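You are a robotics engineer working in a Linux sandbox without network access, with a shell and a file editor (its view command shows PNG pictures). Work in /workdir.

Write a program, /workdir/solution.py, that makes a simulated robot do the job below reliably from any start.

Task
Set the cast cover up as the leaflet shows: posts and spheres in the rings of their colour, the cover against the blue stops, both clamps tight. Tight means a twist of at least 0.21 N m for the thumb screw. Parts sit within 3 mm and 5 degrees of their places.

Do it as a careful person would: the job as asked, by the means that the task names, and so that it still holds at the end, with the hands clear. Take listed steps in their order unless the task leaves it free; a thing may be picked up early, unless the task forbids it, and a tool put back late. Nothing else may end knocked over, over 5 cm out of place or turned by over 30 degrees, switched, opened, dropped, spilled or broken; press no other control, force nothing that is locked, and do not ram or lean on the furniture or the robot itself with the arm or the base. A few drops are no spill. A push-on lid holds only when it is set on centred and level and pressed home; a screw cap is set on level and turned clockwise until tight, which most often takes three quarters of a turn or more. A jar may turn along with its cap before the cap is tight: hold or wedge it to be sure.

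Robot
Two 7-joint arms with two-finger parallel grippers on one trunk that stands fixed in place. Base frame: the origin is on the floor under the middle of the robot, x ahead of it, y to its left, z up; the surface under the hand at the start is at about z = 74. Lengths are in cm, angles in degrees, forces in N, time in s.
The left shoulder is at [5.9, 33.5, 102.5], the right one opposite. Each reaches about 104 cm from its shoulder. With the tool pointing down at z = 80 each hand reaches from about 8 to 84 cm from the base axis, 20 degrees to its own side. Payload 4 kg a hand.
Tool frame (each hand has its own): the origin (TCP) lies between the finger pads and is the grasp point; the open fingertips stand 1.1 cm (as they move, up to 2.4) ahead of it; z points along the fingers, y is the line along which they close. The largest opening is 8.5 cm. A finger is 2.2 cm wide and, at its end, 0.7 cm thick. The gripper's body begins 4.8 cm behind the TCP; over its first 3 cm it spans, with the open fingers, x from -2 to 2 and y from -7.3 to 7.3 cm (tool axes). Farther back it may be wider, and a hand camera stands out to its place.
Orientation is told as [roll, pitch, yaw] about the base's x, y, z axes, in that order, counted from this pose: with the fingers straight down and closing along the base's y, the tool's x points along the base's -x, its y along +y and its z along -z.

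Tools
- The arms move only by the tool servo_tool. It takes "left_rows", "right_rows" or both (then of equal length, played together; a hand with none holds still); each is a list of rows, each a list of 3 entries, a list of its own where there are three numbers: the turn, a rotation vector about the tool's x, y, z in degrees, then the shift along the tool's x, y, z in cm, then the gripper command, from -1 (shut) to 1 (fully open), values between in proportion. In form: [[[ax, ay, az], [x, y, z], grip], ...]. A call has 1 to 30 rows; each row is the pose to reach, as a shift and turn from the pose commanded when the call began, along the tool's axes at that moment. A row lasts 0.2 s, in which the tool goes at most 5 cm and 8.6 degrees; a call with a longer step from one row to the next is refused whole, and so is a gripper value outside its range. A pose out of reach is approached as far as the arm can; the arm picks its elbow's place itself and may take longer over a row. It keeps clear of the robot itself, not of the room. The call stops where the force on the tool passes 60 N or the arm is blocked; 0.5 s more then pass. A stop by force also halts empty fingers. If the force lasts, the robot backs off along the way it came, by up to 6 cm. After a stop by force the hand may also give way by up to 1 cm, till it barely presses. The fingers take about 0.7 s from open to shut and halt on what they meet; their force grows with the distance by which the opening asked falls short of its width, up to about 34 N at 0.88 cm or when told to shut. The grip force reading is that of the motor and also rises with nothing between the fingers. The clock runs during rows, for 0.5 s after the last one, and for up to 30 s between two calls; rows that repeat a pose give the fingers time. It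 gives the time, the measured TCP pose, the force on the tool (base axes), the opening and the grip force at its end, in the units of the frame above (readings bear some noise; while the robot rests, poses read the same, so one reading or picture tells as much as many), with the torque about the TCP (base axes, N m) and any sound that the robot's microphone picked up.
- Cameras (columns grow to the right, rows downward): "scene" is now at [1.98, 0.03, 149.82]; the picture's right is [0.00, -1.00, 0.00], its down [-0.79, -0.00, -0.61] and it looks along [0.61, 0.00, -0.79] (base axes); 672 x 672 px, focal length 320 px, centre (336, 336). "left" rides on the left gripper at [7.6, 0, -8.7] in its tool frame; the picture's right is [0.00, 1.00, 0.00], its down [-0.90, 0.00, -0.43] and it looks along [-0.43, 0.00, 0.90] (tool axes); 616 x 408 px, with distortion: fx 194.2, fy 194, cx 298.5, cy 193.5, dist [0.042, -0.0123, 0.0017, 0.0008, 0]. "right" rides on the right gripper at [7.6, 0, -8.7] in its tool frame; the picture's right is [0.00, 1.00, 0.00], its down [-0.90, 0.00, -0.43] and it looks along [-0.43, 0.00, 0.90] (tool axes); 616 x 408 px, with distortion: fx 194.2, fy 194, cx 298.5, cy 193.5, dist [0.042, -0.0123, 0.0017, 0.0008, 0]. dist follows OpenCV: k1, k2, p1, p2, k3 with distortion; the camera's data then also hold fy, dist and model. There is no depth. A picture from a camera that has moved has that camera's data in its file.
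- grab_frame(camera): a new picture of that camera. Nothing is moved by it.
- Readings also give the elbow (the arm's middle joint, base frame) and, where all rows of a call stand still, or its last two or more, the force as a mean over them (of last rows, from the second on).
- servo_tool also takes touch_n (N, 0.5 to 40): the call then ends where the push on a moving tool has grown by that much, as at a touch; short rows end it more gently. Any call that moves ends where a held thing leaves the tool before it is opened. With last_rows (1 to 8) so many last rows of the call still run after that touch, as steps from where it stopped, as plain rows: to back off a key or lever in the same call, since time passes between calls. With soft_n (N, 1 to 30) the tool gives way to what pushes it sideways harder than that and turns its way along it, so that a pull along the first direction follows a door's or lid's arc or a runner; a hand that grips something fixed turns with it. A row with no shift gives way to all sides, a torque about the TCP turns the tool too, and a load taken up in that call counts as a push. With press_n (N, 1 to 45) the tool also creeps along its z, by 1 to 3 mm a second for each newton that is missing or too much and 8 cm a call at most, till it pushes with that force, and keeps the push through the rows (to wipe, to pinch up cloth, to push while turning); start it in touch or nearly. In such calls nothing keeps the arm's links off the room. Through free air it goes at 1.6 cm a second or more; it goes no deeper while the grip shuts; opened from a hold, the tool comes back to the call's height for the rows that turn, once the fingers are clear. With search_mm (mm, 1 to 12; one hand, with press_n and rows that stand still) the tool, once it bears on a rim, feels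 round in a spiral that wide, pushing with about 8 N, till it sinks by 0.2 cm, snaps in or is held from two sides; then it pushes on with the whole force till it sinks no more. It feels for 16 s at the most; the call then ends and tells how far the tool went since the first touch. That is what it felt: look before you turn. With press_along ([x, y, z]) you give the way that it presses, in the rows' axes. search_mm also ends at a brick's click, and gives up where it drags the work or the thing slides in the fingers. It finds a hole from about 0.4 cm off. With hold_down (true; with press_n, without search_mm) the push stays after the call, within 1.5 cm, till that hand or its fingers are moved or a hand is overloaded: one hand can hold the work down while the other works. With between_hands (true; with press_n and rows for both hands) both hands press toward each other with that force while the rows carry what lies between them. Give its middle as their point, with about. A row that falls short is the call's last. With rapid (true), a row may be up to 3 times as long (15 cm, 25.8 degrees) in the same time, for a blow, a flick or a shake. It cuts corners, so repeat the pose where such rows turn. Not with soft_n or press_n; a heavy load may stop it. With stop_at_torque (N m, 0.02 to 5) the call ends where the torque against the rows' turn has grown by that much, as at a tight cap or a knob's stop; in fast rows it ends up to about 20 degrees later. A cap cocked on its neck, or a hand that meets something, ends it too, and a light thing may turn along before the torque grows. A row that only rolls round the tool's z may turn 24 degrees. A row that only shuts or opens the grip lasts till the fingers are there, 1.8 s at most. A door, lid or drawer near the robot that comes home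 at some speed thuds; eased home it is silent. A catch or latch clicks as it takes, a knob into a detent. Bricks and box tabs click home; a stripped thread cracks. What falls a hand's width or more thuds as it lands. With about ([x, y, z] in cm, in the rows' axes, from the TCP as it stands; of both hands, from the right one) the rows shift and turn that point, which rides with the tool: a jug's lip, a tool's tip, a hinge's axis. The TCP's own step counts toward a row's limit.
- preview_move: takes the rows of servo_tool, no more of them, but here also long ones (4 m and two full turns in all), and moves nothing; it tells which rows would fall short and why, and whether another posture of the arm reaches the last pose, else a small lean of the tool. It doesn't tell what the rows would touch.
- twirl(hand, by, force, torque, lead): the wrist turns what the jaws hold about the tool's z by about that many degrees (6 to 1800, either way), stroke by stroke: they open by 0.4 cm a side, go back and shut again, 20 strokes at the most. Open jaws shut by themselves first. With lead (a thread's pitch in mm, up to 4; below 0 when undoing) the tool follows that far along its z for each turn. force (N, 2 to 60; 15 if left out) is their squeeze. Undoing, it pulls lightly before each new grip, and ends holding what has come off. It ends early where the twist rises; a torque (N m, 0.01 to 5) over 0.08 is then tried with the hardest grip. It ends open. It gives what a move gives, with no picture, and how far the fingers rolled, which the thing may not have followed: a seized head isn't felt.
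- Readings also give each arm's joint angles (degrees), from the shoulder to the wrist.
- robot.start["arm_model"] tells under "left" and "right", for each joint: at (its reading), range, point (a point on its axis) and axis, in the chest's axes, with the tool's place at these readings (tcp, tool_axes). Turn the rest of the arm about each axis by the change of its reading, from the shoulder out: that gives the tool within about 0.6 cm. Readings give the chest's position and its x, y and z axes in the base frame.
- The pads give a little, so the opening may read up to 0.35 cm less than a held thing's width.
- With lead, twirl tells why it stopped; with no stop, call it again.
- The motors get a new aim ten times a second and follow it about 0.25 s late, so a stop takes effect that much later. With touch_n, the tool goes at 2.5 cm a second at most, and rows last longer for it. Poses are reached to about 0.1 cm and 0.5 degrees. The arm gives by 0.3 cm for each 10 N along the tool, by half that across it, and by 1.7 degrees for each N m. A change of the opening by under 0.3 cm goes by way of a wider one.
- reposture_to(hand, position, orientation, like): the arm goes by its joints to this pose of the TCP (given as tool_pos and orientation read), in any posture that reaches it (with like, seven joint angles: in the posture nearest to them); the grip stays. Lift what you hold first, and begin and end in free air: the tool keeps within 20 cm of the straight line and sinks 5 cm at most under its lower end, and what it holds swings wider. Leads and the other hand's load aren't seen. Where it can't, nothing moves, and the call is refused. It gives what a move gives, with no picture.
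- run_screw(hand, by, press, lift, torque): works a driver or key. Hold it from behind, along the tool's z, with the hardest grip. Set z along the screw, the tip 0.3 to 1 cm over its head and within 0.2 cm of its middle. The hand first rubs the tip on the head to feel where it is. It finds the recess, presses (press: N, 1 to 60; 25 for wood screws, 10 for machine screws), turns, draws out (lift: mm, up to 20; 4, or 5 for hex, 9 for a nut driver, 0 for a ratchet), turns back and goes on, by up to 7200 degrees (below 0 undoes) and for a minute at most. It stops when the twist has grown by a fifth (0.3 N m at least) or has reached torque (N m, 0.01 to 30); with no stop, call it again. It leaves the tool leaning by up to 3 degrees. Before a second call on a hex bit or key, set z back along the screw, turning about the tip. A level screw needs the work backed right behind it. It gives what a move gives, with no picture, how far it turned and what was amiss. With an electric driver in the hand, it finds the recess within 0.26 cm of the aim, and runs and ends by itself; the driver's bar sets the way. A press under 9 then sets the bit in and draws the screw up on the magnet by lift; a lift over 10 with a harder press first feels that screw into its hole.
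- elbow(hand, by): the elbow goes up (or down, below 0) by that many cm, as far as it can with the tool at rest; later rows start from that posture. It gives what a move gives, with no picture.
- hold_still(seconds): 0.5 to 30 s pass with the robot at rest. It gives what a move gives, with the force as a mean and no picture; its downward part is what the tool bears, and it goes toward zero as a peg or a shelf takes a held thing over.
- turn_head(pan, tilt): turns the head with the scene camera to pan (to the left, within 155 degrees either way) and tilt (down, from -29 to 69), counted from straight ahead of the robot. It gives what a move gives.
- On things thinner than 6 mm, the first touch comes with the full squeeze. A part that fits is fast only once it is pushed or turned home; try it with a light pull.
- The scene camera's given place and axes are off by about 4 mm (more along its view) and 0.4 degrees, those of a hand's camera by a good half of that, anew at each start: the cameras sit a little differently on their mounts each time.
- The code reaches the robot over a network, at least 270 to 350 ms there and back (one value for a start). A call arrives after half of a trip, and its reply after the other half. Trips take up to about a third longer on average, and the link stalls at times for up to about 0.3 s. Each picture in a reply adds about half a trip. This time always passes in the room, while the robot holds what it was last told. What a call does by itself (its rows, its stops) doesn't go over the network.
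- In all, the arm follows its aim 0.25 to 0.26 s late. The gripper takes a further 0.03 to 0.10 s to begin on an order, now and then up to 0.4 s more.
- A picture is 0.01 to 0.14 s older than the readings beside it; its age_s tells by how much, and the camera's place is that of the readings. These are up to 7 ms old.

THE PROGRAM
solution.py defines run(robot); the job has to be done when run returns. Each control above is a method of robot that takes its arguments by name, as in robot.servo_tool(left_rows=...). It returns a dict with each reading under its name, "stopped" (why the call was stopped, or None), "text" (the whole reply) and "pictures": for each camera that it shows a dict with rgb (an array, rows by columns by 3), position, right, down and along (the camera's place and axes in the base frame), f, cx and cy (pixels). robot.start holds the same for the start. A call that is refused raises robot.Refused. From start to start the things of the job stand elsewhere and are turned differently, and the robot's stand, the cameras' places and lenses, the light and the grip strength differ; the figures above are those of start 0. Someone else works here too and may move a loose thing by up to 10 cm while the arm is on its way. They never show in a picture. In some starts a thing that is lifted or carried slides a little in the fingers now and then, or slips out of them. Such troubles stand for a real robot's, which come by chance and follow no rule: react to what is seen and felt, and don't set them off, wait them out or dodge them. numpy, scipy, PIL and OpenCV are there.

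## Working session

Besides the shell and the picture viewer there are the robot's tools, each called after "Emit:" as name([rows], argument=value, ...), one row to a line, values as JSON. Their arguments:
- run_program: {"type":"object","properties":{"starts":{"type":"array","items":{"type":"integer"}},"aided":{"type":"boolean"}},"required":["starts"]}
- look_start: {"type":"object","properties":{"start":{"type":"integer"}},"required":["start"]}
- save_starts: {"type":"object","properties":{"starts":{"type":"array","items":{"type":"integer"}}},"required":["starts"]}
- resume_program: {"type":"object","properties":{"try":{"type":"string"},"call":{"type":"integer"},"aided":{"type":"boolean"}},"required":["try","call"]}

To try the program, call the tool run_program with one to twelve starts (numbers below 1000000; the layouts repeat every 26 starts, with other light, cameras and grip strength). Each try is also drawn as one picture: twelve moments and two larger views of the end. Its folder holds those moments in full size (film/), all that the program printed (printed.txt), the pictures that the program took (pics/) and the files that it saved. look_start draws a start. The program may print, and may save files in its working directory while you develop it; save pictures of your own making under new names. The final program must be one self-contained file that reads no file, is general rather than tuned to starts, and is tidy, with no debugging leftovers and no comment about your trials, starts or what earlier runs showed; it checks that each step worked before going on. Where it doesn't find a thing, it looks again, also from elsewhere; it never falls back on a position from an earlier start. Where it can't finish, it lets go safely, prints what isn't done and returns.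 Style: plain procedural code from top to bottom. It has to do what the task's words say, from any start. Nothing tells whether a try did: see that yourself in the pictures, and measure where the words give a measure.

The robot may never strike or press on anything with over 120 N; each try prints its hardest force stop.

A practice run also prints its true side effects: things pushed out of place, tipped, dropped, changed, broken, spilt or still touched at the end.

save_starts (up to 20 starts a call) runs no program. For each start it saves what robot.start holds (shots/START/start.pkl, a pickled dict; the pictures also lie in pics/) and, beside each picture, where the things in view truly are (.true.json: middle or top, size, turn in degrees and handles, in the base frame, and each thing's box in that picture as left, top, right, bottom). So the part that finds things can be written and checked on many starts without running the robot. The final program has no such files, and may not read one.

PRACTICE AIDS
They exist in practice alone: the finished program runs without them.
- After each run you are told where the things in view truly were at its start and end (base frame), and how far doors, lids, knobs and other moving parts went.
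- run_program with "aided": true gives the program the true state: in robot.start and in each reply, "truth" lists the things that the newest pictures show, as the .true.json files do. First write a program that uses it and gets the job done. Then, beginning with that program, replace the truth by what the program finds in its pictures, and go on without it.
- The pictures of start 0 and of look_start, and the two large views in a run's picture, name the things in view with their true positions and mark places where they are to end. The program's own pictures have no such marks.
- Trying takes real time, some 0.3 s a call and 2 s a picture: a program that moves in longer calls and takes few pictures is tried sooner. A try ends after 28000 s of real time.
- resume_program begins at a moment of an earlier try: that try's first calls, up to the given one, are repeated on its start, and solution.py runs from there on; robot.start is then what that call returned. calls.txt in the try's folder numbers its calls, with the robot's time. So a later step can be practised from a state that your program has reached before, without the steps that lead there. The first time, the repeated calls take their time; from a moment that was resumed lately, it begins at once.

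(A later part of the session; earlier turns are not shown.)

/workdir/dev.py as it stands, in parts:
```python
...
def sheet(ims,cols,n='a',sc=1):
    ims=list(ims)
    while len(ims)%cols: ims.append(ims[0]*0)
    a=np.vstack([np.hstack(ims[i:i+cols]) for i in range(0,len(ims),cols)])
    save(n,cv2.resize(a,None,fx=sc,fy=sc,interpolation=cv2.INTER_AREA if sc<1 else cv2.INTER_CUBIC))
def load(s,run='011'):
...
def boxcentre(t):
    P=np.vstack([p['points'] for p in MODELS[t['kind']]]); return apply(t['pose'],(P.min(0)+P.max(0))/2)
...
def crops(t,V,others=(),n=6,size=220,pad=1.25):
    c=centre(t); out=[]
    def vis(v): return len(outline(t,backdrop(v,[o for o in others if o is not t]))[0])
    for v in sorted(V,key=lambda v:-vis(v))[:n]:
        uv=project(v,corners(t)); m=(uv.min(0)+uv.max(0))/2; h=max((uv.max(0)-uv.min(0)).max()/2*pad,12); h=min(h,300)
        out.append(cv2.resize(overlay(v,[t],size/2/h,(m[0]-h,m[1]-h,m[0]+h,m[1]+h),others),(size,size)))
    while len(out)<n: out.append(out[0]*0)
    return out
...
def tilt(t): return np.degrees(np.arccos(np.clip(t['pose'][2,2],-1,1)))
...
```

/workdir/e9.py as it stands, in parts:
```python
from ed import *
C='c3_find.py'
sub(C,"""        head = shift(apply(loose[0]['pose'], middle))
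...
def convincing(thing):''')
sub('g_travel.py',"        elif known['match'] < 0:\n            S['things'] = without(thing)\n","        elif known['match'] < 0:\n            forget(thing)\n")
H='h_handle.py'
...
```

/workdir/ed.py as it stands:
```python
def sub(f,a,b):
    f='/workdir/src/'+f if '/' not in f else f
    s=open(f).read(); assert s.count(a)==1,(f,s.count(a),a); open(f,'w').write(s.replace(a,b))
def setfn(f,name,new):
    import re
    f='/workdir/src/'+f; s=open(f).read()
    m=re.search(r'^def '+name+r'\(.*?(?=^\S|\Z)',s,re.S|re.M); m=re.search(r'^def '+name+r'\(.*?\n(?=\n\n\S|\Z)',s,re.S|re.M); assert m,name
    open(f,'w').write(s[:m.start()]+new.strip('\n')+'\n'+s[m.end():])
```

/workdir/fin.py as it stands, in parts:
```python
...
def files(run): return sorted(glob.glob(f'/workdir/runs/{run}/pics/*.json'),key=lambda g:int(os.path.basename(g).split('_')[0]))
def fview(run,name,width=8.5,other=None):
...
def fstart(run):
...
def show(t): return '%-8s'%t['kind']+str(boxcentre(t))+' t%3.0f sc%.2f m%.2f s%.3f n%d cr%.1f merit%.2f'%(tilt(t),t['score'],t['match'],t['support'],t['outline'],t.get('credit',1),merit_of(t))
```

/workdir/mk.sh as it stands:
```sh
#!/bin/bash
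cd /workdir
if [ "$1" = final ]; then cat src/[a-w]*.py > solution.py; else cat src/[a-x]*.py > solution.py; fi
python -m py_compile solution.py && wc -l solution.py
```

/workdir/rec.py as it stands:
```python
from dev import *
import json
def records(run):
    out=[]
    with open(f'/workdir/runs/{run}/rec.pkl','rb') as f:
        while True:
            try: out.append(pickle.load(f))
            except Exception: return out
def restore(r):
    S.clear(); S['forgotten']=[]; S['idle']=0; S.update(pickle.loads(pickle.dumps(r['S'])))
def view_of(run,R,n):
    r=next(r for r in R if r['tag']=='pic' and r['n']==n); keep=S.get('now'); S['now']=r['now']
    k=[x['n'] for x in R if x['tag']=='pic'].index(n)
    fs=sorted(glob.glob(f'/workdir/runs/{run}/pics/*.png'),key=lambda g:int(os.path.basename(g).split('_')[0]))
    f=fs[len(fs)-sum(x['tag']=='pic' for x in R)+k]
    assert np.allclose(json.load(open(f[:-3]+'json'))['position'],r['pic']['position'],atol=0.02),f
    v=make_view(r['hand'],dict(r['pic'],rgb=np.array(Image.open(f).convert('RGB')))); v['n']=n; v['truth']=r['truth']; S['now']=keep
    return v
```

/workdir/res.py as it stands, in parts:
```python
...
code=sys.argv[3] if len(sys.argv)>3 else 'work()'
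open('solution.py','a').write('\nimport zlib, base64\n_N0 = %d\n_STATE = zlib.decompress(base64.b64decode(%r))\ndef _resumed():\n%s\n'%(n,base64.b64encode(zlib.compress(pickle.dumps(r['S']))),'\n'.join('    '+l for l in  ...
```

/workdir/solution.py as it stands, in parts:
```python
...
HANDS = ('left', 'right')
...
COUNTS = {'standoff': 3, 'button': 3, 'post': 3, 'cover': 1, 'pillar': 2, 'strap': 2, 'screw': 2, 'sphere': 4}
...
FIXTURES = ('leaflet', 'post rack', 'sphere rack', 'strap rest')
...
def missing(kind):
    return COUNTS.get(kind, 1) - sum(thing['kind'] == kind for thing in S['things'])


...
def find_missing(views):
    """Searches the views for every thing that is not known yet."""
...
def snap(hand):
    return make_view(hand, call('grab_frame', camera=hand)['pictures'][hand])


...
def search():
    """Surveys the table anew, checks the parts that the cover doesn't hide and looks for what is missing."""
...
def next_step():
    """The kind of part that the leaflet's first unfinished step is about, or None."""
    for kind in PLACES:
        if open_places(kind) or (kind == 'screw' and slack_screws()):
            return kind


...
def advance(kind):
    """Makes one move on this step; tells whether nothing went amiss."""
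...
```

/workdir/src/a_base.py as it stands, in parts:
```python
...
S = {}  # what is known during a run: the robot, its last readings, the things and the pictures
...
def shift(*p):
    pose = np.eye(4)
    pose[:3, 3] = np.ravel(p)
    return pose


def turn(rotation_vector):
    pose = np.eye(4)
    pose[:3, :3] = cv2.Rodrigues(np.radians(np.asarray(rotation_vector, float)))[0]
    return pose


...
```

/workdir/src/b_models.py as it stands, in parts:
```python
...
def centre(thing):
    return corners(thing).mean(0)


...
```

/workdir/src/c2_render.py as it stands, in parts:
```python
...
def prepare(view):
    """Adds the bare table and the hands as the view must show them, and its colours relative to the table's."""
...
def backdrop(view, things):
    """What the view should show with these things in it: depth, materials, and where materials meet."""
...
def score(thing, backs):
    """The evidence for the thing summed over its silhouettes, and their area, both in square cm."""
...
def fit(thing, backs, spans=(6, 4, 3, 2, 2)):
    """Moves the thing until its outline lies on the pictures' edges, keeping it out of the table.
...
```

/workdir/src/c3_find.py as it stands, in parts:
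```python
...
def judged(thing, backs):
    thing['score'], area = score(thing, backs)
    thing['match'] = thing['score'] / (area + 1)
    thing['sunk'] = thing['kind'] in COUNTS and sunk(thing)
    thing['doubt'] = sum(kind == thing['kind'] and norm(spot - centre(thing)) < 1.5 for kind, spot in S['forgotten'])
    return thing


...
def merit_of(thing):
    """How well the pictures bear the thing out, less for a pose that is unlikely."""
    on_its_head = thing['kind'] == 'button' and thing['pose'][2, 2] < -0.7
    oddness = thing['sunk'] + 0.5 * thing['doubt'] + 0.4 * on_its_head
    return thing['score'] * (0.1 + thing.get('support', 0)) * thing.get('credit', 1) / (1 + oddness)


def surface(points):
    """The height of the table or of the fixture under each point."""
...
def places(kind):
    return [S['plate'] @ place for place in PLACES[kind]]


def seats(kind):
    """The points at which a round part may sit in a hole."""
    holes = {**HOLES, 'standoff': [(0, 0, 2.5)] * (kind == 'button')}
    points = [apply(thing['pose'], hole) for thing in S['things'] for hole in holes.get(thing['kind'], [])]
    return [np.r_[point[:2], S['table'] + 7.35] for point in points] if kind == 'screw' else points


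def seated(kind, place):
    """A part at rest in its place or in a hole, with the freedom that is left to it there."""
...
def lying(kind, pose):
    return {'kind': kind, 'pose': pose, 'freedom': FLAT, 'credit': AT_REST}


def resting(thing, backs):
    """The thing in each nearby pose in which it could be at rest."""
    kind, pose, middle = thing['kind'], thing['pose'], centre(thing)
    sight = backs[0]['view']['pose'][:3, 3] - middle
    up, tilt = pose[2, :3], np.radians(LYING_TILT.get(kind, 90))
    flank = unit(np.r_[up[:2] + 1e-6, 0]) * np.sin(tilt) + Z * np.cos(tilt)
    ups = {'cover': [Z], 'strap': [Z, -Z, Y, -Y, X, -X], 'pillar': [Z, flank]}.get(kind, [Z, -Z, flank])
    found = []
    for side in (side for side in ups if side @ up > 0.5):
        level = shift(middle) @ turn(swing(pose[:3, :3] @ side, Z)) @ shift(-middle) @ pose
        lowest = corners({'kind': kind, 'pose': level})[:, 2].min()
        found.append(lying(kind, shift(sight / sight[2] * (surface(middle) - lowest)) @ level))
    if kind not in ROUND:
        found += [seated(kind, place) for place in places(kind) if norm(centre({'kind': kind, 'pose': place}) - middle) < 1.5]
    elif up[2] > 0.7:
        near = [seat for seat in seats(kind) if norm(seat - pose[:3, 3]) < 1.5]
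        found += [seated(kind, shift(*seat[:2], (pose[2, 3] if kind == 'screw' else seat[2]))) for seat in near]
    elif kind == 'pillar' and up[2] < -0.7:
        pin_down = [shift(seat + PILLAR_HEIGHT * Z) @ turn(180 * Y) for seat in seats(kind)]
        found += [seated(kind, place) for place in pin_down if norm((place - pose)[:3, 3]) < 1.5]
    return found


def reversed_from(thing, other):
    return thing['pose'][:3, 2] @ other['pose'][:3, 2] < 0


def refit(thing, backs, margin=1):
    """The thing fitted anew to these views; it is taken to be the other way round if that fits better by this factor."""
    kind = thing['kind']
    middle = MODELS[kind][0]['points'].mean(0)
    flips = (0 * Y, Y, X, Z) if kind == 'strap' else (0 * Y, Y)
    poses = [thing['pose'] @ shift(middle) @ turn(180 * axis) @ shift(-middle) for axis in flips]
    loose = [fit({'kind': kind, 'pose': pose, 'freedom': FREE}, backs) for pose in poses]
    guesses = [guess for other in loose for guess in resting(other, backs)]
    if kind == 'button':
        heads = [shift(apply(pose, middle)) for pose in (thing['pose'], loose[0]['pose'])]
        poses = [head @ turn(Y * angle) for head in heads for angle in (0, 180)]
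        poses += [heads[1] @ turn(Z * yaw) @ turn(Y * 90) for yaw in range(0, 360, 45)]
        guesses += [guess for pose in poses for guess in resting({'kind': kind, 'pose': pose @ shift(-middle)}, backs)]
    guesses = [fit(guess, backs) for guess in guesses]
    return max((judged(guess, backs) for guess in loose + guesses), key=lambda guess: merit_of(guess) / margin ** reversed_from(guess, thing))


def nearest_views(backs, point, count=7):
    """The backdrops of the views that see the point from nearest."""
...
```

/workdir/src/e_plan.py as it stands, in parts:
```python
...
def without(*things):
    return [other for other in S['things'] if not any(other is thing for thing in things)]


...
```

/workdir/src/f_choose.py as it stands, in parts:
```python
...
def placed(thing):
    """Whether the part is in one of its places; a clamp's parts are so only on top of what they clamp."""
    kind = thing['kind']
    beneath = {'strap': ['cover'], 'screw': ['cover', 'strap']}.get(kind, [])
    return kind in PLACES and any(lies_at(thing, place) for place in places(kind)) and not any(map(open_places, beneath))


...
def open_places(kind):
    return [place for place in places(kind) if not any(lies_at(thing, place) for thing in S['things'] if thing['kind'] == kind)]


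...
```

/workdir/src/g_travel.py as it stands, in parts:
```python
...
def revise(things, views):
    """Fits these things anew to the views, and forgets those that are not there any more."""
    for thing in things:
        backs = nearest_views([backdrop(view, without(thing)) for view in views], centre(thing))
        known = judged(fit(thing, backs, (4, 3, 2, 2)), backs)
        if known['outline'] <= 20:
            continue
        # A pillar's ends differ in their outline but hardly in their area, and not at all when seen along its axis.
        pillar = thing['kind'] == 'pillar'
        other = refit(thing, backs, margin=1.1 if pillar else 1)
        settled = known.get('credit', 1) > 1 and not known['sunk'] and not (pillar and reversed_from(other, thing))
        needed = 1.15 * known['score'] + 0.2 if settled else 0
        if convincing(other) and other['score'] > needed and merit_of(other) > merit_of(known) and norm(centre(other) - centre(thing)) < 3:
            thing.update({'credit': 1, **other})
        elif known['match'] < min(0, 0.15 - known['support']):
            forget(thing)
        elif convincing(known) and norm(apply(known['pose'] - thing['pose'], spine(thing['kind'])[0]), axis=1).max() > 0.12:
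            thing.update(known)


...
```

```bash
cd /workdir; ls -d runs/01[5-9]* runs/021* | while read d; do [ -f $d/rec.pkl ] && [ -d $d/pics ] && echo -n "$(basename $d) "; done; echo; python - <<'E'
import glob,json,collections
c=collections.Counter()
seen={}
for f in glob.glob('/workdir/shots/*/pics/*scene.true.json'):
    s=int(f.split('/')[3])%26; j=json.load(open(f)); j=j if isinstance(j,list) else j.get('things',j)
    seen[s]=[round(t.get('tilt',-1)) for t in j if t['name']=='rest button']
print(sorted(seen.items()))
E
cat > p6.py <<'E'
from rec import *
mid=np.array([0,0,0.475])
def hyps(c,base):
    out=[lying('button',shift(c[0],c[1],base+0.85)),lying('button',shift(c[0],c[1],base+1.25)@turn(180*Y))]
    return out+[lying('button',shift(c[0],c[1],base+0.8)@turn(Z*a)@turn(Y*90)@shift(-mid)) for a in range(0,360,45)]
for run in sys.argv[1:]:
    R=records(run); last=None
    for i,r in enumerate(R):
        if r['tag']=='plan': last=r; k=0; continue
        if r['tag']!='pic' or last is None: continue
        k+=1
        if k==1: first=r
        if k!=2 or first['hand']!=r['hand'] or not r['truth']: continue
        restore(last); S['things']=[t for t in S['things'] if t['kind']!='button']
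        tcp=np.array(r['now'][r['hand']+'_tool_pos'])
        B=[t for t in r['truth'] if t['name']=='rest button' and t['centre'][2]<75.3 and norm(t['centre']-tcp)<15]
        if not B: continue
        try: V=[prepare(view_of(run,R,x['n'])) for x in (first,r)]
        except AssertionError: break
        for t in B:
            backs=nearest_views([backdrop(v,S['things']) for v in V],np.array(t['centre']))
            if len(backs)<2: continue
            res=[judged(fit(fit(g,backs),backs),backs) for g in hyps(t['centre'],S['table'])]
            raw=lambda t:t['score']*(0.1+t['support'])
            res=res[:2]+[max(res[2:],key=raw)]; true={0:0,2:1,1:2}[round(t['tilt']/90)]
            print(run[:3],run[9:],r['n'],'true',['up','head','ly'][true],'raw',np.array([raw(x) for x in res]),'score',np.array([x['score'] for x in res]),'sup',np.array([x['support'] for x in res]),'WRONG'*int(np.argmax([raw(x) for x in res])!=true),flush=True)
E
export OMP_NUM_THREADS=1; L=($(ls -d runs/01[7-9]* runs/021* | while read d; do [ -f $d/rec.pkl ] && [ -d $d/pics ] && basename $d; done)); n=${#L[@]}; (timeout 100 python p6.py ${L[@]:0:n/2} > /tmp/p6a.txt 2>&1 & timeout 100 python p6.py ${L[@]:n/2} > /tmp/p6b.txt 2>&1; wait); cat /tmp/p6a.txt /tmp/p6b.txt | sort -k5,5 | cut -c1-130
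```

```text
016_start2 017_start18 017_start20 017_start22 017_start24 018_start1 018_start12 018_start21 018_start8 019_start113 019_start140 019_start167 019_start195 019_start223 019_start29 019_start56 019_start83 021_start127 021_start140 021_start155 021_start223 021_start83 021_start97 
[(0, [0, 180, 90]), (1, [0, 0, 90]), (2, [0, 0, 0]), (3, [0, 0, 0]), (4, [0, 0, 0]), (5, [90, 0, 90]), (6, [90, 0, 0]), (7, [0, 0, 0]), (8, [180, 0, 0]), (9, [0, 0, 0]), (10, [0, 0, 0]), (11, [0, 0, 0]), (12, [0, 0, 0]), (13, [1, 0, 0]), (14, [0, 90, 0]), (15, [0, 0, 0]), (16, [11, 0, 0]), (17, [0, 0, 0]), (18, [90, 0, 0]), (19, [0, 0, 0]), (20, [0, 180, 0]), (21, [0, 0, 0]), (22, [0, 0, 0]), (23, [0, 0, 0]), (24, [0, 0, 0]), (25, [0, 0, 0])]
017 20 145 true head raw [0.57 1.55 1.03] score [1.4  3.48 3.46] sup [0.31 0.34 0.2 ] 
017 20 162 true head raw [0.59 1.48 1.24] score [1.96 3.35 3.  ] sup [0.2  0.34 0.31] 
018 8 223 true head raw [0.06 1.15 0.91] score [0.16 2.38 2.32] sup [0.25 0.38 0.29] 
019 195 178 true head raw [0.43 1.83 1.37] score [1.62 3.63 3.49] sup [0.17 0.4  0.29] 
019 195 202 true head raw [1.66 2.77 1.34] score [3.69 4.53 3.83] sup [0.35 0.51 0.25] 
019 195 246 true head raw [0.23 1.89 1.47] score [0.78 3.72 3.89] sup [0.2  0.41 0.28] 
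017 18 122 true ly raw [1.3  1.06 1.81] score [3.83 3.49 4.83] sup [0.24 0.2  0.27] 
017 18 142 true ly raw [1.49 1.54 2.08] score [3.99 3.73 5.14] sup [0.27 0.31 0.3 ] 
017 18 165 true ly raw [1.02 1.07 1.23] score [2.91 2.77 3.58] sup [0.25 0.29 0.24] 
017 20 179 true ly raw [0.87 0.98 1.82] score [2.43 2.72 4.48] sup [0.26 0.26 0.31] 
017 20 195 true ly raw [0.78 1.   1.51] score [2.9  2.47 3.33] sup [0.17 0.3  0.35] 
018 1 194 true ly raw [0.87 1.   0.96] score [2.54 3.32 3.43] sup [0.24 0.2  0.18] WRONG
018 1 212 true ly raw [-0.01  0.58  1.05] score [-0.04  1.71  2.57] sup [0.16 0.24 0.31] 
018 8 241 true ly raw [0.34 0.47 1.35] score [1.   1.47 3.81] sup [0.24 0.22 0.26] 
018 8 259 true ly raw [0.92 0.98 1.76] score [2.99 2.64 3.66] sup [0.21 0.27 0.38] 
019 167 203 true ly raw [1.11 1.55 1.76] score [2.66 3.1  4.52] sup [0.32 0.4  0.29] 
019 167 222 true ly raw [1.07 1.   1.89] score [3.26 2.86 3.82] sup [0.23 0.25 0.39] 
019 223 223 true ly raw [-0.09  0.88  1.44] score [-0.32  2.48  3.59] sup [0.18 0.26 0.3 ] 
019 29 223 true ly raw [0.91 0.79 1.68] score [2.73 2.22 4.29] sup [0.23 0.26 0.29] 
019 29 255 true ly raw [-0.    1.    1.79] score [-0.01  3.1   4.07] sup [0.17 0.22 0.34] 
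019 83 100 true ly raw [1.31 1.44 2.09] score [3.63 3.54 4.86] sup [0.26 0.31 0.33] 
019 83 145 true ly raw [1.11 1.45 1.72] score [2.96 3.28 4.71] sup [0.28 0.34 0.27] 
019 83 161 true ly raw [-0.02  1.14  1.6 ] score [-0.08  2.99  4.04] sup [0.21 0.28 0.3 ] 
019 83 182 true ly raw [0.92 0.84 1.55] score [3.68 3.47 4.69] sup [0.15 0.14 0.23] 
019 83 198 true ly raw [1.43 1.82 1.8 ] score [3.85 3.78 4.85] sup [0.27 0.38 0.27] WRONG
021 83 146 true ly raw [1.26 1.53 1.76] score [3.24 3.35 4.57] sup [0.29 0.36 0.29] 
021 83 165 true ly raw [0.14 0.97 1.46] score [0.53 2.84 3.76] sup [0.17 0.24 0.29] 
021 83 188 true ly raw [1.11 0.88 1.5 ] score [3.82 3.49 4.67] sup [0.19 0.15 0.22] 
021 83 204 true ly raw [1.5  1.84 1.91] score [3.75 3.7  5.  ] sup [0.3  0.4  0.28] 
021 83 99 true ly raw [0.64 0.76 0.89] score [1.85 2.11 2.72] sup [0.25 0.26 0.23] 
017 18 122 true up raw [1.29 0.93 0.91] score [2.8  2.19 2.56] sup [0.36 0.32 0.26] 
017 18 142 true up raw [1.67 1.58 1.2 ] score [3.66 3.58 3.32] sup [0.36 0.34 0.26] 
017 18 51 true up raw [2.04 1.31 1.48] score [3.96 3.18 3.62] sup [0.42 0.31 0.31] 
017 20 103 true up raw [1.35 1.26 1.07] score [3.3  3.22 3.5 ] sup [0.31 0.29 0.21] 
017 20 124 true up raw [1.76 1.26 1.08] score [3.63 2.86 2.85] sup [0.38 0.34 0.28] 
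017 22 170 true up raw [1.28 1.16 1.06] score [2.96 2.61 3.03] sup [0.33 0.35 0.25] 
017 22 194 true up raw [1.15 1.31 1.02] score [3.15 3.22 3.31] sup [0.26 0.31 0.21] WRONG
017 22 35 true up raw [1.21 1.33 0.83] score [4.01 3.39 3.11] sup [0.2  0.29 0.17] WRONG
017 24 120 true up raw [1.42 1.26 1.11] score [3.49 3.27 3.48] sup [0.31 0.28 0.22] 
017 24 162 true up raw [1.7  1.8  1.11] score [3.68 3.62 3.09] sup [0.36 0.4  0.26] WRONG
017 24 183 true up raw [1.31 1.15 1.06] score [3.09 2.68 3.19] sup [0.33 0.33 0.23] 
017 24 183 true up raw [1.43 1.29 1.03] score [3.89 3.73 3.88] sup [0.27 0.25 0.17] 
017 24 207 true up raw [1.23 1.18 0.98] score [2.96 3.02 3.16] sup [0.31 0.29 0.21] 
017 24 54 true up raw [1.69 1.77 0.93] score [3.76 3.72 3.25] sup [0.35 0.38 0.19] WRONG
018 1 149 true up raw [1.71 1.45 1.2 ] score [3.6  3.34 3.32] sup [0.38 0.33 0.26] 
018 1 171 true up raw [1.75 1.17 1.21] score [3.5  2.92 3.26] sup [0.4  0.3  0.27] 
018 1 35 true up raw [1.96 1.26 1.09] score [4.08 3.62 3.71] sup [0.38 0.25 0.19] 
018 12 155 true up raw [2.   1.09 1.36] score [4.41 3.28 3.8 ] sup [0.35 0.23 0.26] 
018 12 155 true up raw [2.31 1.39 1.38] score [4.46 3.36 3.66] sup [0.42 0.31 0.28] 
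018 12 178 true up raw [1.64 1.27 1.17] score [4.2  3.68 3.88] sup [0.29 0.25 0.2 ] 
018 12 202 true up raw [1.41 1.27 1.  ] score [3.52 3.32 3.48] sup [0.3  0.28 0.19] 
018 21 138 true up raw [1.97 1.79 1.13] score [4.12 3.71 3.24] sup [0.38 0.38 0.25] 
018 21 163 true up raw [1.95 1.64 1.19] score [3.86 3.57 3.46] sup [0.41 0.36 0.24] 
018 21 186 true up raw [2.28 1.96 1.2 ] score [4.03 3.95 3.3 ] sup [0.46 0.39 0.26] 
018 21 97 true up raw [1.19 0.73 0.93] score [2.63 2.01 2.64] sup [0.35 0.26 0.25] 
018 8 154 true up raw [2.31 2.27 1.03] score [3.85 3.55 2.9 ] sup [0.5  0.54 0.25] 
018 8 175 true up raw [1.61 1.23 1.11] score [3.36 2.87 2.99] sup [0.38 0.33 0.27] 
019 113 101 true up raw [1.52 0.64 0.98] score [3.41 2.09 2.68] sup [0.35 0.21 0.26] 
019 113 124 true up raw [1.1  0.87 0.82] score [2.72 2.34 2.8 ] sup [0.3  0.27 0.19] 
019 113 274 true up raw [0.07 0.11 0.14] score [0.2  0.42 0.59] sup [0.26 0.16 0.14] WRONG
019 113 57 true up raw [-0.07 -0.02  0.01] score [-0.18 -0.06  0.04] sup [0.29 0.17 0.19] WRONG
019 140 111 true up raw [0.26 0.26 0.3 ] score [1.07 1.07 1.36] sup [0.14 0.14 0.12] WRONG
019 140 111 true up raw [1.01 1.25 1.  ] score [3.27 3.44 3.37] sup [0.21 0.26 0.2 ] WRONG
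019 140 176 true up raw [1.45 1.23 1.  ] score [3.46 3.21 3.29] sup [0.32 0.28 0.21] 
019 140 196 true up raw [0.82 1.14 0.89] score [2.43 3.41 2.94] sup [0.24 0.24 0.2 ] WRONG
019 140 241 true up raw [1.12 1.32 1.  ] score [3.33 3.29 3.11] sup [0.24 0.3  0.22] WRONG
019 167 136 true up raw [1.86 1.01 1.32] score [3.77 2.88 3.41] sup [0.39 0.25 0.29] 
019 167 158 true up raw [1.63 1.41 1.04] score [3.5  3.1  3.04] sup [0.37 0.35 0.24] 
019 195 113 true up raw [1.66 1.15 0.93] score [4.48 3.55 3.57] sup [0.27 0.22 0.16] 
019 195 202 true up raw [1.4  1.3  1.06] score [3.34 3.35 3.62] sup [0.32 0.29 0.19] 
019 195 222 true up raw [1.56 1.22 1.16] score [3.5  3.02 3.4 ] sup [0.35 0.3  0.24] 
019 195 72 true up raw [1.65 1.38 1.41] score [3.83 3.41 4.07] sup [0.33 0.3  0.25] 
019 223 135 true up raw [0.93 1.1  0.88] score [2.71 3.53 3.48] sup [0.24 0.21 0.15] WRONG
019 223 139 true up raw [1.53 1.31 1.05] score [3.37 3.07 3.23] sup [0.35 0.32 0.23] 
019 223 139 true up raw [1.95 1.71 1.85] score [4.48 4.07 4.65] sup [0.33 0.32 0.3 ] 
019 223 162 true up raw [1.91 1.42 1.22] score [4.25 3.58 3.62] sup [0.35 0.3  0.24] 
019 223 184 true up raw [1.05 1.19 0.86] score [3.05 3.36 3.11] sup [0.24 0.26 0.18] WRONG
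019 223 204 true up raw [1.96 1.32 1.4 ] score [4.13 3.34 3.79] sup [0.38 0.3  0.27] 
019 29 140 true up raw [1.3  0.96 0.85] score [3.09 2.63 2.82] sup [0.32 0.27 0.2 ] 
019 29 140 true up raw [1.96 1.52 0.95] score [4.23 3.64 3.5 ] sup [0.36 0.32 0.17] 
019 29 162 true up raw [1.86 1.49 1.23] score [4.04 3.69 3.63] sup [0.36 0.3  0.24] 
019 29 183 true up raw [1.46 1.1  1.02] score [3.49 2.67 3.2 ] sup [0.32 0.31 0.22] 
019 29 54 true up raw [1.47 1.65 0.93] score [4.05 3.85 3.04] sup [0.26 0.33 0.2 ] WRONG
019 29 77 true up raw [1.06 1.33 0.87] score [3.38 3.91 2.89] sup [0.21 0.24 0.2 ] WRONG
019 56 125 true up raw [1.24 1.08 0.92] score [2.77 2.61 2.8 ] sup [0.35 0.31 0.23] 
019 56 125 true up raw [2.37 1.79 1.66] score [4.57 3.68 3.94] sup [0.42 0.39 0.32] 
019 56 147 true up raw [2.14 1.32 1.2 ] score [4.21 3.35 3.26] sup [0.41 0.29 0.27] 
019 56 168 true up raw [2.04 1.44 1.23] score [3.96 3.11 3.35] sup [0.41 0.36 0.27] 
019 56 53 true up raw [1.46 1.26 1.1 ] score [3.58 3.39 3.47] sup [0.31 0.27 0.22] 
019 56 76 true up raw [1.4 1.  0.9] score [3.   2.28 2.62] sup [0.37 0.34 0.24] 
019 83 124 true up raw [1.23 1.17 1.07] score [3.71 3.49 3.62] sup [0.23 0.23 0.2 ] 
021 127 106 true up raw [2.31 1.68 1.3 ] score [4.21 3.48 3.45] sup [0.45 0.38 0.28] 
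021 127 129 true up raw [1.57 1.26 0.99] score [3.59 3.17 2.96] sup [0.34 0.3  0.23] 
021 127 153 true up raw [1.61 1.28 1.11] score [3.69 3.01 3.29] sup [0.34 0.33 0.24] 
021 140 133 true up raw [1.45 1.37 0.94] score [3.94 3.31 3.21] sup [0.27 0.31 0.19] 
021 140 133 true up raw [1.75 1.26 1.25] score [3.74 2.88 3.52] sup [0.37 0.34 0.26] 
021 140 175 true up raw [1.33 1.28 1.07] score [3.29 3.15 3.28] sup [0.3  0.31 0.23] 
021 140 223 true up raw [1.52 1.43 1.14] score [3.63 3.51 3.57] sup [0.32 0.31 0.22] 
021 140 245 true up raw [1.56 1.55 0.98] score [3.73 3.35 3.1 ] sup [0.32 0.36 0.22] 
021 140 267 true up raw [1.04 1.29 1.03] score [2.58 3.29 3.37] sup [0.3  0.29 0.21] WRONG
021 140 272 true up raw [1.74 0.81 1.08] score [3.6  2.43 3.21] sup [0.38 0.23 0.24] 
021 140 276 true up raw [0.92 1.13 0.88] score [2.42 3.14 2.99] sup [0.28 0.26 0.2 ] WRONG
021 140 280 true up raw [1.85 0.85 1.11] score [3.68 2.57 3.01] sup [0.4  0.23 0.27] 
021 140 285 true up raw [0.98 1.38 1.01] score [2.63 3.5  3.28] sup [0.27 0.29 0.21] WRONG
021 140 290 true up raw [1.74 0.76 0.99] score [3.54 2.37 2.93] sup [0.39 0.22 0.24] 
021 140 294 true up raw [0.95 1.16 0.9 ] score [2.64 3.08 2.98] sup [0.26 0.28 0.2 ] WRONG
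021 155 104 true up raw [1.82 1.52 1.18] score [3.78 3.32 3.47] sup [0.38 0.36 0.24] 
021 155 104 true up raw [1.83 1.42 1.13] score [4.04 3.61 3.55] sup [0.35 0.29 0.22] 
021 155 124 true up raw [1.79 1.43 1.11] score [4.15 3.57 3.29] sup [0.33 0.3  0.24] 
021 223 142 true up raw [1.07 1.12 1.  ] score [3.05 3.56 3.51] sup [0.25 0.22 0.18] WRONG
021 223 166 true up raw [1.56 1.2  0.91] score [3.26 2.84 2.99] sup [0.38 0.32 0.21] 
021 223 166 true up raw [1.99 1.63 1.76] score [4.54 3.95 4.44] sup [0.34 0.31 0.3 ] 
021 223 187 true up raw [1.95 1.49 1.23] score [4.23 3.59 3.65] sup [0.36 0.32 0.24] 
021 83 124 true up raw [1.39 1.32 1.13] score [3.9  3.63 3.87] sup [0.26 0.26 0.19] 
021 97 105 true up raw [0.94 0.43 0.68] score [2.34 1.23 2.09] sup [0.3  0.25 0.23] 
021 97 105 true up raw [1.43 0.87 0.76] score [3.18 2.62 2.7 ] sup [0.35 0.23 0.18] 
021 97 128 true up raw [1.16 1.15 0.96] score [3.03 3.12 3.34] sup [0.28 0.27 0.19] 
021 97 152 true up raw [1.23 0.86 1.01] score [2.83 2.34 2.71] sup [0.33 0.27 0.27] 
021 97 152 true up raw [1.7  1.4  1.28] score [3.82 3.29 3.71] sup [0.35 0.33 0.25] 
021 97 175 true up raw [0.86 0.21 0.52] score [2.02 0.69 1.68] sup [0.33 0.21 0.21] 
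```

```bash
cd /workdir; python - <<'E'
from ed import *
sub('c3_find.py',"""    on_its_head = thing['kind'] == 'button' and thing['pose'][2, 2] < -0.7
    oddness = thing['sunk'] + 0.5 * thing['doubt'] + 0.4 * on_its_head
""","""    toppled = (thing['kind'] == 'button') * (1 - thing['pose'][2, 2])
    oddness = thing['sunk'] + 0.5 * thing['doubt'] + 0.17 * toppled
""")
sub('c3_find.py',"""    found = []
    for side in (side for side in ups if side @ up > 0.5):""","""    ground = max([surface(middle), *[seat[2] for seat in seats(kind) if kind == 'button' and norm(seat - middle) < 1.8]])
    found = []
    for side in (side for side in ups if side @ up > 0.5):""")
sub('c3_find.py',"(surface(middle) - lowest)","(ground - lowest)")
sub('c3_find.py',"""def reversed_from(thing, other):
    return thing['pose'][:3, 2] @ other['pose'][:3, 2] < 0
""","""def turned_from(thing, other):
    return thing['pose'][:3, 2] @ other['pose'][:3, 2] < 0.7
""")
sub('c3_find.py',"margin ** reversed_from(guess, thing)","margin ** turned_from(guess, thing)")
sub('c3_find.py',"it is taken to be the other way round if that fits better by this factor","it is taken to point another way only if that fits better by this factor")
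sub('g_travel.py',"""        # A pillar's ends differ in their outline but hardly in their area, and not at all when seen along its axis.
        pillar = thing['kind'] == 'pillar'
        other = refit(thing, backs, margin=1.1 if pillar else 1)
        settled = known.get('credit', 1) > 1 and not known['sunk'] and not (pillar and reversed_from(other, thing))
        needed = 1.15 * known['score'] + 0.2 if settled else 0
""","""        # Which way a pillar or a button points shows in its outline, but hardly in the area that it covers.
        subtle = thing['kind'] in ('pillar', 'button')
        other = refit(thing, backs, margin=1.1 if subtle else 1)
        factor = 0.9 if subtle and turned_from(other, thing) else 1.15
        needed = factor * known['score'] + 0.2 if known.get('credit', 1) > 1 and not known['sunk'] else 0
""")
E
cat > p7.py <<'E'
from fin import *
run='024_start442'; V=fstart(run)
mid=np.array([0,0,0.475]); base=[S['things'][0]]
def H(c,b): return {'up':lying('button',shift(c[0],c[1],b+0.85)),'head':lying('button',shift(c[0],c[1],b+1.25)@turn(180*Y)),'ly':lying('button',shift(c[0],c[1],b+0.8)@turn(Z*315)@turn(Y*90)@shift(-mid))}
ims=[]
def test(names,starts):
    views=[prepare(fview(run,n,4.6)) for n in names] if isinstance(names,list) else names[0]
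    for k,t in starts.items():
        S['things']=base+[t]; S['forgotten']=[]; revise([t],views); print(names if isinstance(names,list) else 'survey',k,'->',boxcentre(t),'t%.0f'%tilt(t),'LOST'*(len(S['things'])==len(base)),'placed'*bool(placed(t)))
    return views
test((V,),H((33.17,17.07),S['table']))
for names in ['237_right','239_right'],['318_left','320_left'],['367_right','369_right']:
    vs=test(names,H((33.17,17.07),S['table'])); ims+=crops(H((33.17,17.07),S['table'])['head'],vs,n=2,pad=1.8)
v=fview(run,'389_right'); 
for c in [(40,y) for y in np.arange(-56,-44,0.5)]+[(x,y) for x in (39.5,40.5,41) for y in np.arange(-56,-44,0.5)]: pass
views=[prepare(fview(run,n,4.6)) for n in ['387_right','389_right']]; backs=[backdrop(v,base) for v in views]
c=max([(x,y) for x in np.arange(38,43,0.5) for y in np.arange(-53,-43,0.5)],key=lambda c:score(H(c,S['table'])['head'],backs)[0]); t=fit(H(c,S['table'])['head'],backs); c=boxcentre(t)[:2]; print(c)
for names in ['382_right'],['387_right','389_right']: vs=test(names,H(c,S['table']))
ims+=crops(t,vs,n=2,pad=1.8)
base+=[seated('standoff',p) for p in places('standoff')]
for names in ['406_left','407_right'],['407_right'],['410_right','412_right']: test(names,{'seat':seated('button',places('button')[2]),'ly':lying('button',shift(51.8,-7.95,78.9)@turn(Y*90)@shift(-mid))})
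sheet(ims,4)
E
cat > p8.py <<'E'
# false alarms on seated buttons, after setting and in surveys
from rec import *
for run in sys.argv[1:]:
    R=records(run); plans=[r for r in R if r['tag']=='plan']; pics=[r for r in R if r['tag']=='pic']; out=[]
    for a,b in zip(plans,plans[1:]):
        restore(a); before=[t for t in S['things'] if t['kind']=='button' and placed(t)]
        restore(b); after=[t for t in S['things'] if t['kind']=='button' and placed(t)]
        ns=[r['n'] for r in pics if a['n']<r['n']<=b['n']]
        try:
          if len(ns)<12:
            for t in [t for t in after if all(norm(centre(t)-centre(u))>1 for u in before)]:
                V=[prepare(view_of(run,R,n)) for n in ns[-2:] if n>=ns[-1]-1]
                for vs in V,V[:1],V[1:]:
                    t.update(seated('button',min(places('button'),key=lambda p:norm((p-t['pose'])[:3,3])))); S['things']=without(t)+[t]; revise([t],vs); out.append('ok' if placed(t) and any(t is u for u in S['things']) else 'FALSE%d/%d'%(ns[-1],len(vs)))
          elif len(ns)>=20 and after and open_places('cover'):
            V=[prepare(view_of(run,R,n)) for n in ns[-20:]]; revise(after,V); out+=['sv' if placed(t) else 'SVFALSE%d'%ns[-1] for t in after]
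        except AssertionError: pass
    print(run,*out,flush=True)
E
export OMP_NUM_THREADS=1; (timeout 150 python p8.py 021_start127 021_start140 021_start155 021_start223 021_start83 021_start97 019_start113 019_start167 019_start195 019_start29 019_start56 > /tmp/p8.txt 2>&1 & python p7.py; wait); cat /tmp/p8.txt
```

```text
survey up -> [33.17 17.07 75.05] t0  
survey head -> [33.17 17.07 75.05] t180  
survey ly -> [32.87 17.36 74.8 ] t90  
['237_right', '239_right'] up -> [33.18 17.05 75.05] t180  
['237_right', '239_right'] head -> [33.17 17.07 75.05] t180  
['237_right', '239_right'] ly -> [33.18 17.06 75.05] t180  
['318_left', '320_left'] up -> [33.17 17.07 75.05] t0  
['318_left', '320_left'] head -> [33.17 17.07 75.05] t180  
['318_left', '320_left'] ly -> [32.98 17.26 74.8 ] t90  
['367_right', '369_right'] up -> [33.1  17.29 75.05] t0  
['367_right', '369_right'] head -> [33.02 17.26 75.05] t180  
['367_right', '369_right'] ly -> [32.81 17.51 74.8 ] t90  
[ 40.4  -48.04]
['382_right'] up -> [ 40.39 -48.19  75.05] t0  
['382_right'] head -> [ 40.4  -48.04  75.05] t180  
['382_right'] ly -> [ 40.4  -48.21  75.05] t0  
['387_right', '389_right'] up -> [ 40.4  -48.03  75.05] t180  
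['387_right', '389_right'] head -> [ 40.4  -48.04  75.05] t180  
['387_right', '389_right'] ly -> [ 40.18 -47.7   74.8 ] t90  
['406_left', '407_right'] seat -> [51.83 -7.95 78.9 ] t90  
['406_left', '407_right'] ly -> [51.82 -7.95 78.9 ] t90  
['407_right'] seat -> [51.88 -7.97 78.9 ] t90  
['407_right'] ly -> [51.88 -7.97 78.9 ] t90  
['410_right', '412_right'] seat -> [52.   -7.99 78.3 ] t0  placed
['410_right', '412_right'] ly -> [51.73 -7.95 78.9 ] t90  
021_start127 ok ok ok ok ok ok ok ok ok
021_start140 ok ok ok ok ok ok ok ok ok sv sv sv
021_start155 ok ok ok ok ok ok ok ok ok
021_start223 ok ok FALSE162/1 ok ok ok ok ok ok
021_start83 ok ok ok ok ok ok ok ok ok
021_start97 ok ok ok ok ok ok ok ok ok
019_start113 ok ok ok ok ok ok sv sv ok ok ok sv sv sv
019_start167 ok ok ok ok ok ok ok ok ok
019_start195 ok ok ok ok ok ok ok ok ok
019_start29 ok ok ok ok ok FALSE179/1 sv sv ok ok ok
019_start56 ok ok ok ok ok ok ok ok ok
```

View /workdir/v/a.png

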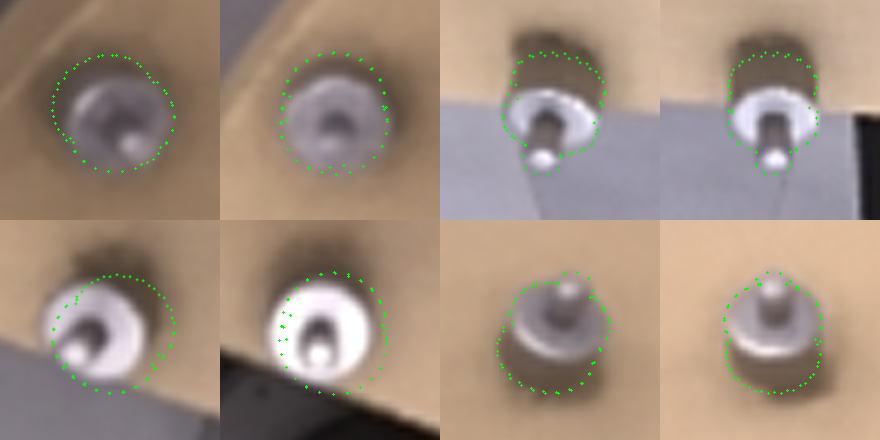

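```bash
cd /workdir; cat > p9.py <<'E'
from fin import *
import rec
run='024_start442'; V=fstart(run); mid=np.array([0,0,0.475]); base=[S['things'][0]]
def H(c,b): return {'up':lying('button',shift(c[0],c[1],b+0.85)),'head':lying('button',shift(c[0],c[1],b+1.25)@turn(180*Y)),'ly':lying('button',shift(c[0],c[1],b+0.8)@turn(Z*315)@turn(Y*90)@shift(-mid))}
for names,c in (['387_right','389_right'],(40.4,-48.04)),(['382_right'],(40.4,-48.04)),(['367_right','369_right'],(33.02,17.26)):
    views=[prepare(fview(run,n,4.6)) for n in names]; backs=[backdrop(v,base) for v in views]
    for k,t in H(c,S['table']).items():
        kn=judged(fit(t,backs,(4,3,2,2)),backs); print(names,k,show(kn),'| refit',show(refit(t,backs,1.1)))
for run,n in ('021_start223',162),('019_start29',179):
    R=rec.records(run); b=[r for r in R if r['tag']=='plan' and r['n']>=n][0]; rec.restore(b); v=prepare(rec.view_of(run,R,n))
    t=min([t for t in S['things'] if t['kind']=='button'],key=lambda t:norm(centre(t)-v['pose'][:3,3]) if placed(t) else 99)
    for t in [t for t in S['things'] if t['kind']=='button' and placed(t)]:
        backs=[backdrop(v,without(t))]; print(run,show(judged(fit(t,backs,(4,3,2,2)),backs)),'|',show(refit(t,backs,1.1)))
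E
export OMP_NUM_THREADS=1; python p9.py
```

```text
['387_right', '389_right'] up button  [ 40.45 -47.78  75.05] t  0 sc0.84 m0.14 s0.232 n114 cr1.2 merit0.34 | refit button  [ 40.4  -48.04  75.05] t180 sc3.00 m0.48 s0.406 n109 cr1.2 merit1.36
['387_right', '389_right'] head button  [ 40.4  -48.04  75.05] t180 sc2.98 m0.48 s0.398 n109 cr1.2 merit1.33 | refit button  [ 40.4  -48.04  75.05] t180 sc2.98 m0.48 s0.405 n110 cr1.2 merit1.34
['387_right', '389_right'] ly button  [ 40.18 -47.7   74.8 ] t 90 sc2.97 m0.47 s0.241 n103 cr1.2 merit1.04 | refit button  [ 40.4  -47.65  74.8 ] t 90 sc3.23 m0.50 s0.268 n110 cr1.2 merit1.22
['382_right'] up button  [ 40.39 -48.19  75.05] t  0 sc1.89 m0.58 s0.371 n57 cr1.2 merit1.07 | refit button  [ 40.4  -48.19  75.05] t  0 sc1.87 m0.57 s0.380 n57 cr1.2 merit1.08
['382_right'] head button  [ 40.39 -47.98  75.05] t180 sc1.89 m0.57 s0.488 n56 cr1.2 merit1.00 | refit button  [ 40.38 -47.98  75.05] t180 sc1.89 m0.57 s0.489 n56 cr1.2 merit1.00
['382_right'] ly button  [ 40.08 -47.68  74.8 ] t 90 sc1.40 m0.39 s0.259 n50 cr1.2 merit0.52 | refit button  [ 40.4  -48.21  75.05] t  0 sc1.83 m0.55 s0.377 n58 cr1.2 merit1.05
['367_right', '369_right'] up button  [33.1  17.31 75.05] t  0 sc3.12 m0.53 s0.327 n119 cr1.2 merit1.60 | refit button  [33.1  17.31 75.05] t  0 sc3.14 m0.54 s0.325 n119 cr1.2 merit1.60
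['367_right', '369_right'] head button  [32.94 17.3  75.05] t180 sc3.16 m0.54 s0.234 n119 cr1.2 merit0.94 | refit button  [33.1  17.31 75.05] t  0 sc3.09 m0.53 s0.323 n118 cr1.2 merit1.57
['367_right', '369_right'] ly button  [32.75 17.51 74.8 ] t 90 sc3.52 m0.55 s0.199 n107 cr1.2 merit1.08 | refit button  [33.1  17.31 75.05] t  0 sc3.16 m0.54 s0.326 n119 cr1.2 merit1.62
021_start223 button  [61.02 10.02 78.29] t  0 sc0.79 m0.22 s0.357 n42 cr1.2 merit0.43 | button  [61.01 10.39 78.12] t  6 sc1.23 m0.37 s0.428 n45 cr1.0 merit0.65
019_start29 button  [48.   -4.91 78.32] t  0 sc0.79 m0.21 s0.333 n40 cr1.2 merit0.41 | button  [47.83 -4.64 78.23] t  6 sc1.27 m0.36 s0.447 n42 cr1.0 merit0.70
019_start29 button  [56.01 -4.91 78.32] t  0 sc0.99 m0.28 s0.324 n41 cr1.2 merit0.51 | button  [56.02 -4.68 78.29] t 11 sc1.36 m0.39 s0.418 n44 cr1.0 merit0.71
```

```bash
cd /workdir; cat src/x_debug.py | sed -n 55,100p; sed -n 362,368p runs/024_start442/calls.txt; ls runs/022*; cat lg.sh
```

```text
    for t, p in zip(things, old):
        gone = not any(o is t for o in S['things'])
        if len(things) < 4 or gone or t['pose'] is not p:
            _log('  revise', _desc(t), 'GONE' if gone else 'kept' if t['pose'] is p else 'moved %s' % (centre(t) - centre({'kind': t['kind'], 'pose': p})).round(2), 'placed' * placed(t), _truth(t['kind'], t['pose']), '%.1fs' % dt)
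_wrap('revise', _b_rev, _a_rev)
def _b_fm(views):
    _rec('find', views=[v.get('n') for v in views]); return list(S['things'])
def _a_fm(r, old, dt, views):
    for t in S['things']:
        if not any(o is t for o in old): _log('  found', _desc(t), 'm%.2f s%.2f' % (t['match'], t['support']))
    _log('FIND %.0fs missing' % dt, {k: missing(k) for k in (*COUNTS, *FIXTURES) if missing(k)})
_wrap('find_missing', _b_fm, _a_fm)
_wrap('find_large', lambda views: (missing('cover') and _rec('large', views=[v.get('n') for v in views]), list(S['things']))[1], lambda r, old, dt, views: [_log('  large', _desc(t), 'm%.2f s%.2f %.0fs' % (t['match'], t['support'], dt), _truth(t['kind'], t['pose'])) for t in S['things'] if t['kind'] == 'cover' and not any(o is t for o in old)])
def _a_np(p, x, dt, kind):
    if p['cost'] == np.inf: _log('PLAN', kind, 'NONE', [_desc(t) for t in loose_parts() if t['kind'] == kind])
    elif 'way' in p: _log('PLAN DRAG', _desc(p['thing']), p['hand'], p['way'], 'cost %.1f lean %.0f %.1fs' % (p['cost'], _lean(p['pick']), dt))
    else: _log('PLAN', _desc(p['thing']), p['hand'], 'to', _rel(p['goal']['pose'][:3, 3]), 'SPARE' * p['spare'], 'cost %.1f lean %.0f %.0f gap %.2f %.1fs' % (p['cost'], _lean(p['pick']), _lean(p['put']), (p['opening'] - p['width']) / 2, dt))
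_wrap('next_plan', lambda kind: _rec('plan', kind=kind), _a_np)
def _b_mg():
    return S['load']['grip'], _N[0], dict(S['load'])
def _a_mg(r, x, dt):
    l = S['load']; T = tool(l['hand']); a, b = T @ x[0], T @ l['grip']; tip = Z * MODELS[l['kind']][-1]['points'][:, 2].min() * (l['kind'] in ROUND)
    _rec('grip', before=x[2], views=list(range(x[1] + 1, _N[0] + 1)))
    _log('  grip', 2, 'tip moved', (apply(b, tip) - apply(a, tip)).round(2), 'turned', turn_of(b @ inv(a)).round(1), 'prior', _truth(l['kind'], a), 'fit', _truth(l['kind'], b))
_wrap('measure_grip', _b_mg, _a_mg)
_wrap('pick_up', None, lambda r, x, dt, p: _log('  pick', 'ok' if r else 'FAILED', 'lean %.0f' % _lean(p['pick']), 'gap %.2f' % ((p['opening'] - p['width']) / 2)))
for _n in ('push_in', 'push_screw_in', 'slide_to_stops', 'lay_down'):
    _wrap(_n, None, lambda r, x, dt, hand, pose, *a, _n=_n: _log('  ' + _n, 'ok' if r else 'FAILED', 'off', (tool(hand) - pose)[:3, 3].round(2)))
_wrap('press_down', lambda *a, **k: _log('  FEEL' if k else '  PRESS'))
_wrap('put_aside', lambda *a, **k: _log('  PUT ASIDE'))
_wrap('search', lambda *a, **k: _log('SEARCH'))
_wrap('tighten', lambda s: _log('TIGHTEN', _desc(s)), lambda r, x, dt, s: _log('  tight', r, _desc(s)))
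_wrap('turn_screw', None, lambda r, x, dt, s, **k: _log('  twirled', k, r))
_wrap('unwind', lambda h: _log('  unwind', h))
_wrap('go', None, lambda r, x, dt, hand, t, **k: r or _log('  GO FAILED', hand, _rel(t[:3, 3]), np.round(pose_error(hand, t), 1), np.round(arm_shape(hand, t))))
_wrap('watch', None, lambda r, x, dt, *a: r or _log('  NO WATCH'))
_run = run
def run(robot):
    try:
        if '_STATE' in globals():
            S.clear(); S.update(_pk.loads(_STATE)); S.update(robot=robot); _N[0] = _N0; call('hold_still', seconds=0.5); _resumed()
        else:
            _run(robot)
    except Exception:
        _LOG.write(_tb.format_exc()); _LOG.flush(); print(_tb.format_exc()[-700:])
    [_log('  final', _desc(t), placed(t), t.get('tight', '')) for t in S['things'] if t['kind'] in PLACES and (t['kind'] not in ROUND or t['kind'] == 'screw' or not placed(t))]; _rec('end'); _log('END real %.0f s' % (_time.time() - _T0), next_step()); _REC.close()
362 810.2 s servo_tool
363 811.4 s servo_tool
364 811.8 s grab_frame
365 812.4 s grab_frame
366 818.4 s servo_tool
367 818.7 s grab_frame
368 820.4 s servo_tool
calls.txt
film
film.png
log.txt
pics
printed.txt
rec.pkl
solution.py
#!/bin/bash
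grep -v '     \. ' runs/$1/log.txt | grep -v 'kept  ERR\|kept  *[0-9.]*s$\|pick ok\|push_in ok\|kept placed\|grip 2\|lay_down ok\|  unwind' | cut -c1-${2:-170}
```

```bash
cd /workdir; cat > p10.py <<'E'
from fin import *
import rec,subprocess,zlib,base64
old=pickle.loads(pickle.dumps([r for r in rec.records('021_start83') if r['tag']=='plan'][0]['S']))
run='024_start442'; fstart(run)
N=[os.path.basename(f)[:-5] for f in files(run)]; i=N.index('335_left'); N=N[i:i+20]
V=[prepare(fview(run,n,other=(N[k^1],8.5))) for k,n in enumerate(N)]
S['things']+=[seated('standoff',p) for p in places('standoff')]+[seated('button',p) for p in places('button')]
find_missing(V); print({k:missing(k) for k in (*COUNTS,*FIXTURES) if missing(k)})
old.update({k:S[k] for k in ('mounts','plate','table','edges','things','tan')},failures=[],forgotten=[],load=None,idle=0,opening={'left':8.5,'right':4.6})
code='''S['chest'] = S['now']['chest position']
S['shoulder'] = {h: np.add(S['chest'], S['arms'][h]['point'][1]) for h in HANDS}
b = [t for t in S['things'] if t['kind'] == 'button'][2]
revise([b], [prepare(snap(c)) for c in HANDS])
for _ in range(6):
    if next_step() != 'button': break
    if not advance('button'): search()
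[snap(c) for c in HANDS]'''
subprocess.run('./mk.sh',shell=True)
open('solution.py','a').write('\nimport zlib, base64\n_N0 = %d\n_STATE = zlib.decompress(base64.b64decode(%r))\ndef _resumed():\n%s\n'%(365,base64.b64encode(zlib.compress(pickle.dumps(old))),'\n'.join('    '+l for l in code.split('\n'))))
E
export OMP_NUM_THREADS=1; python p10.py
```

```text
2094 solution.py
{}
```

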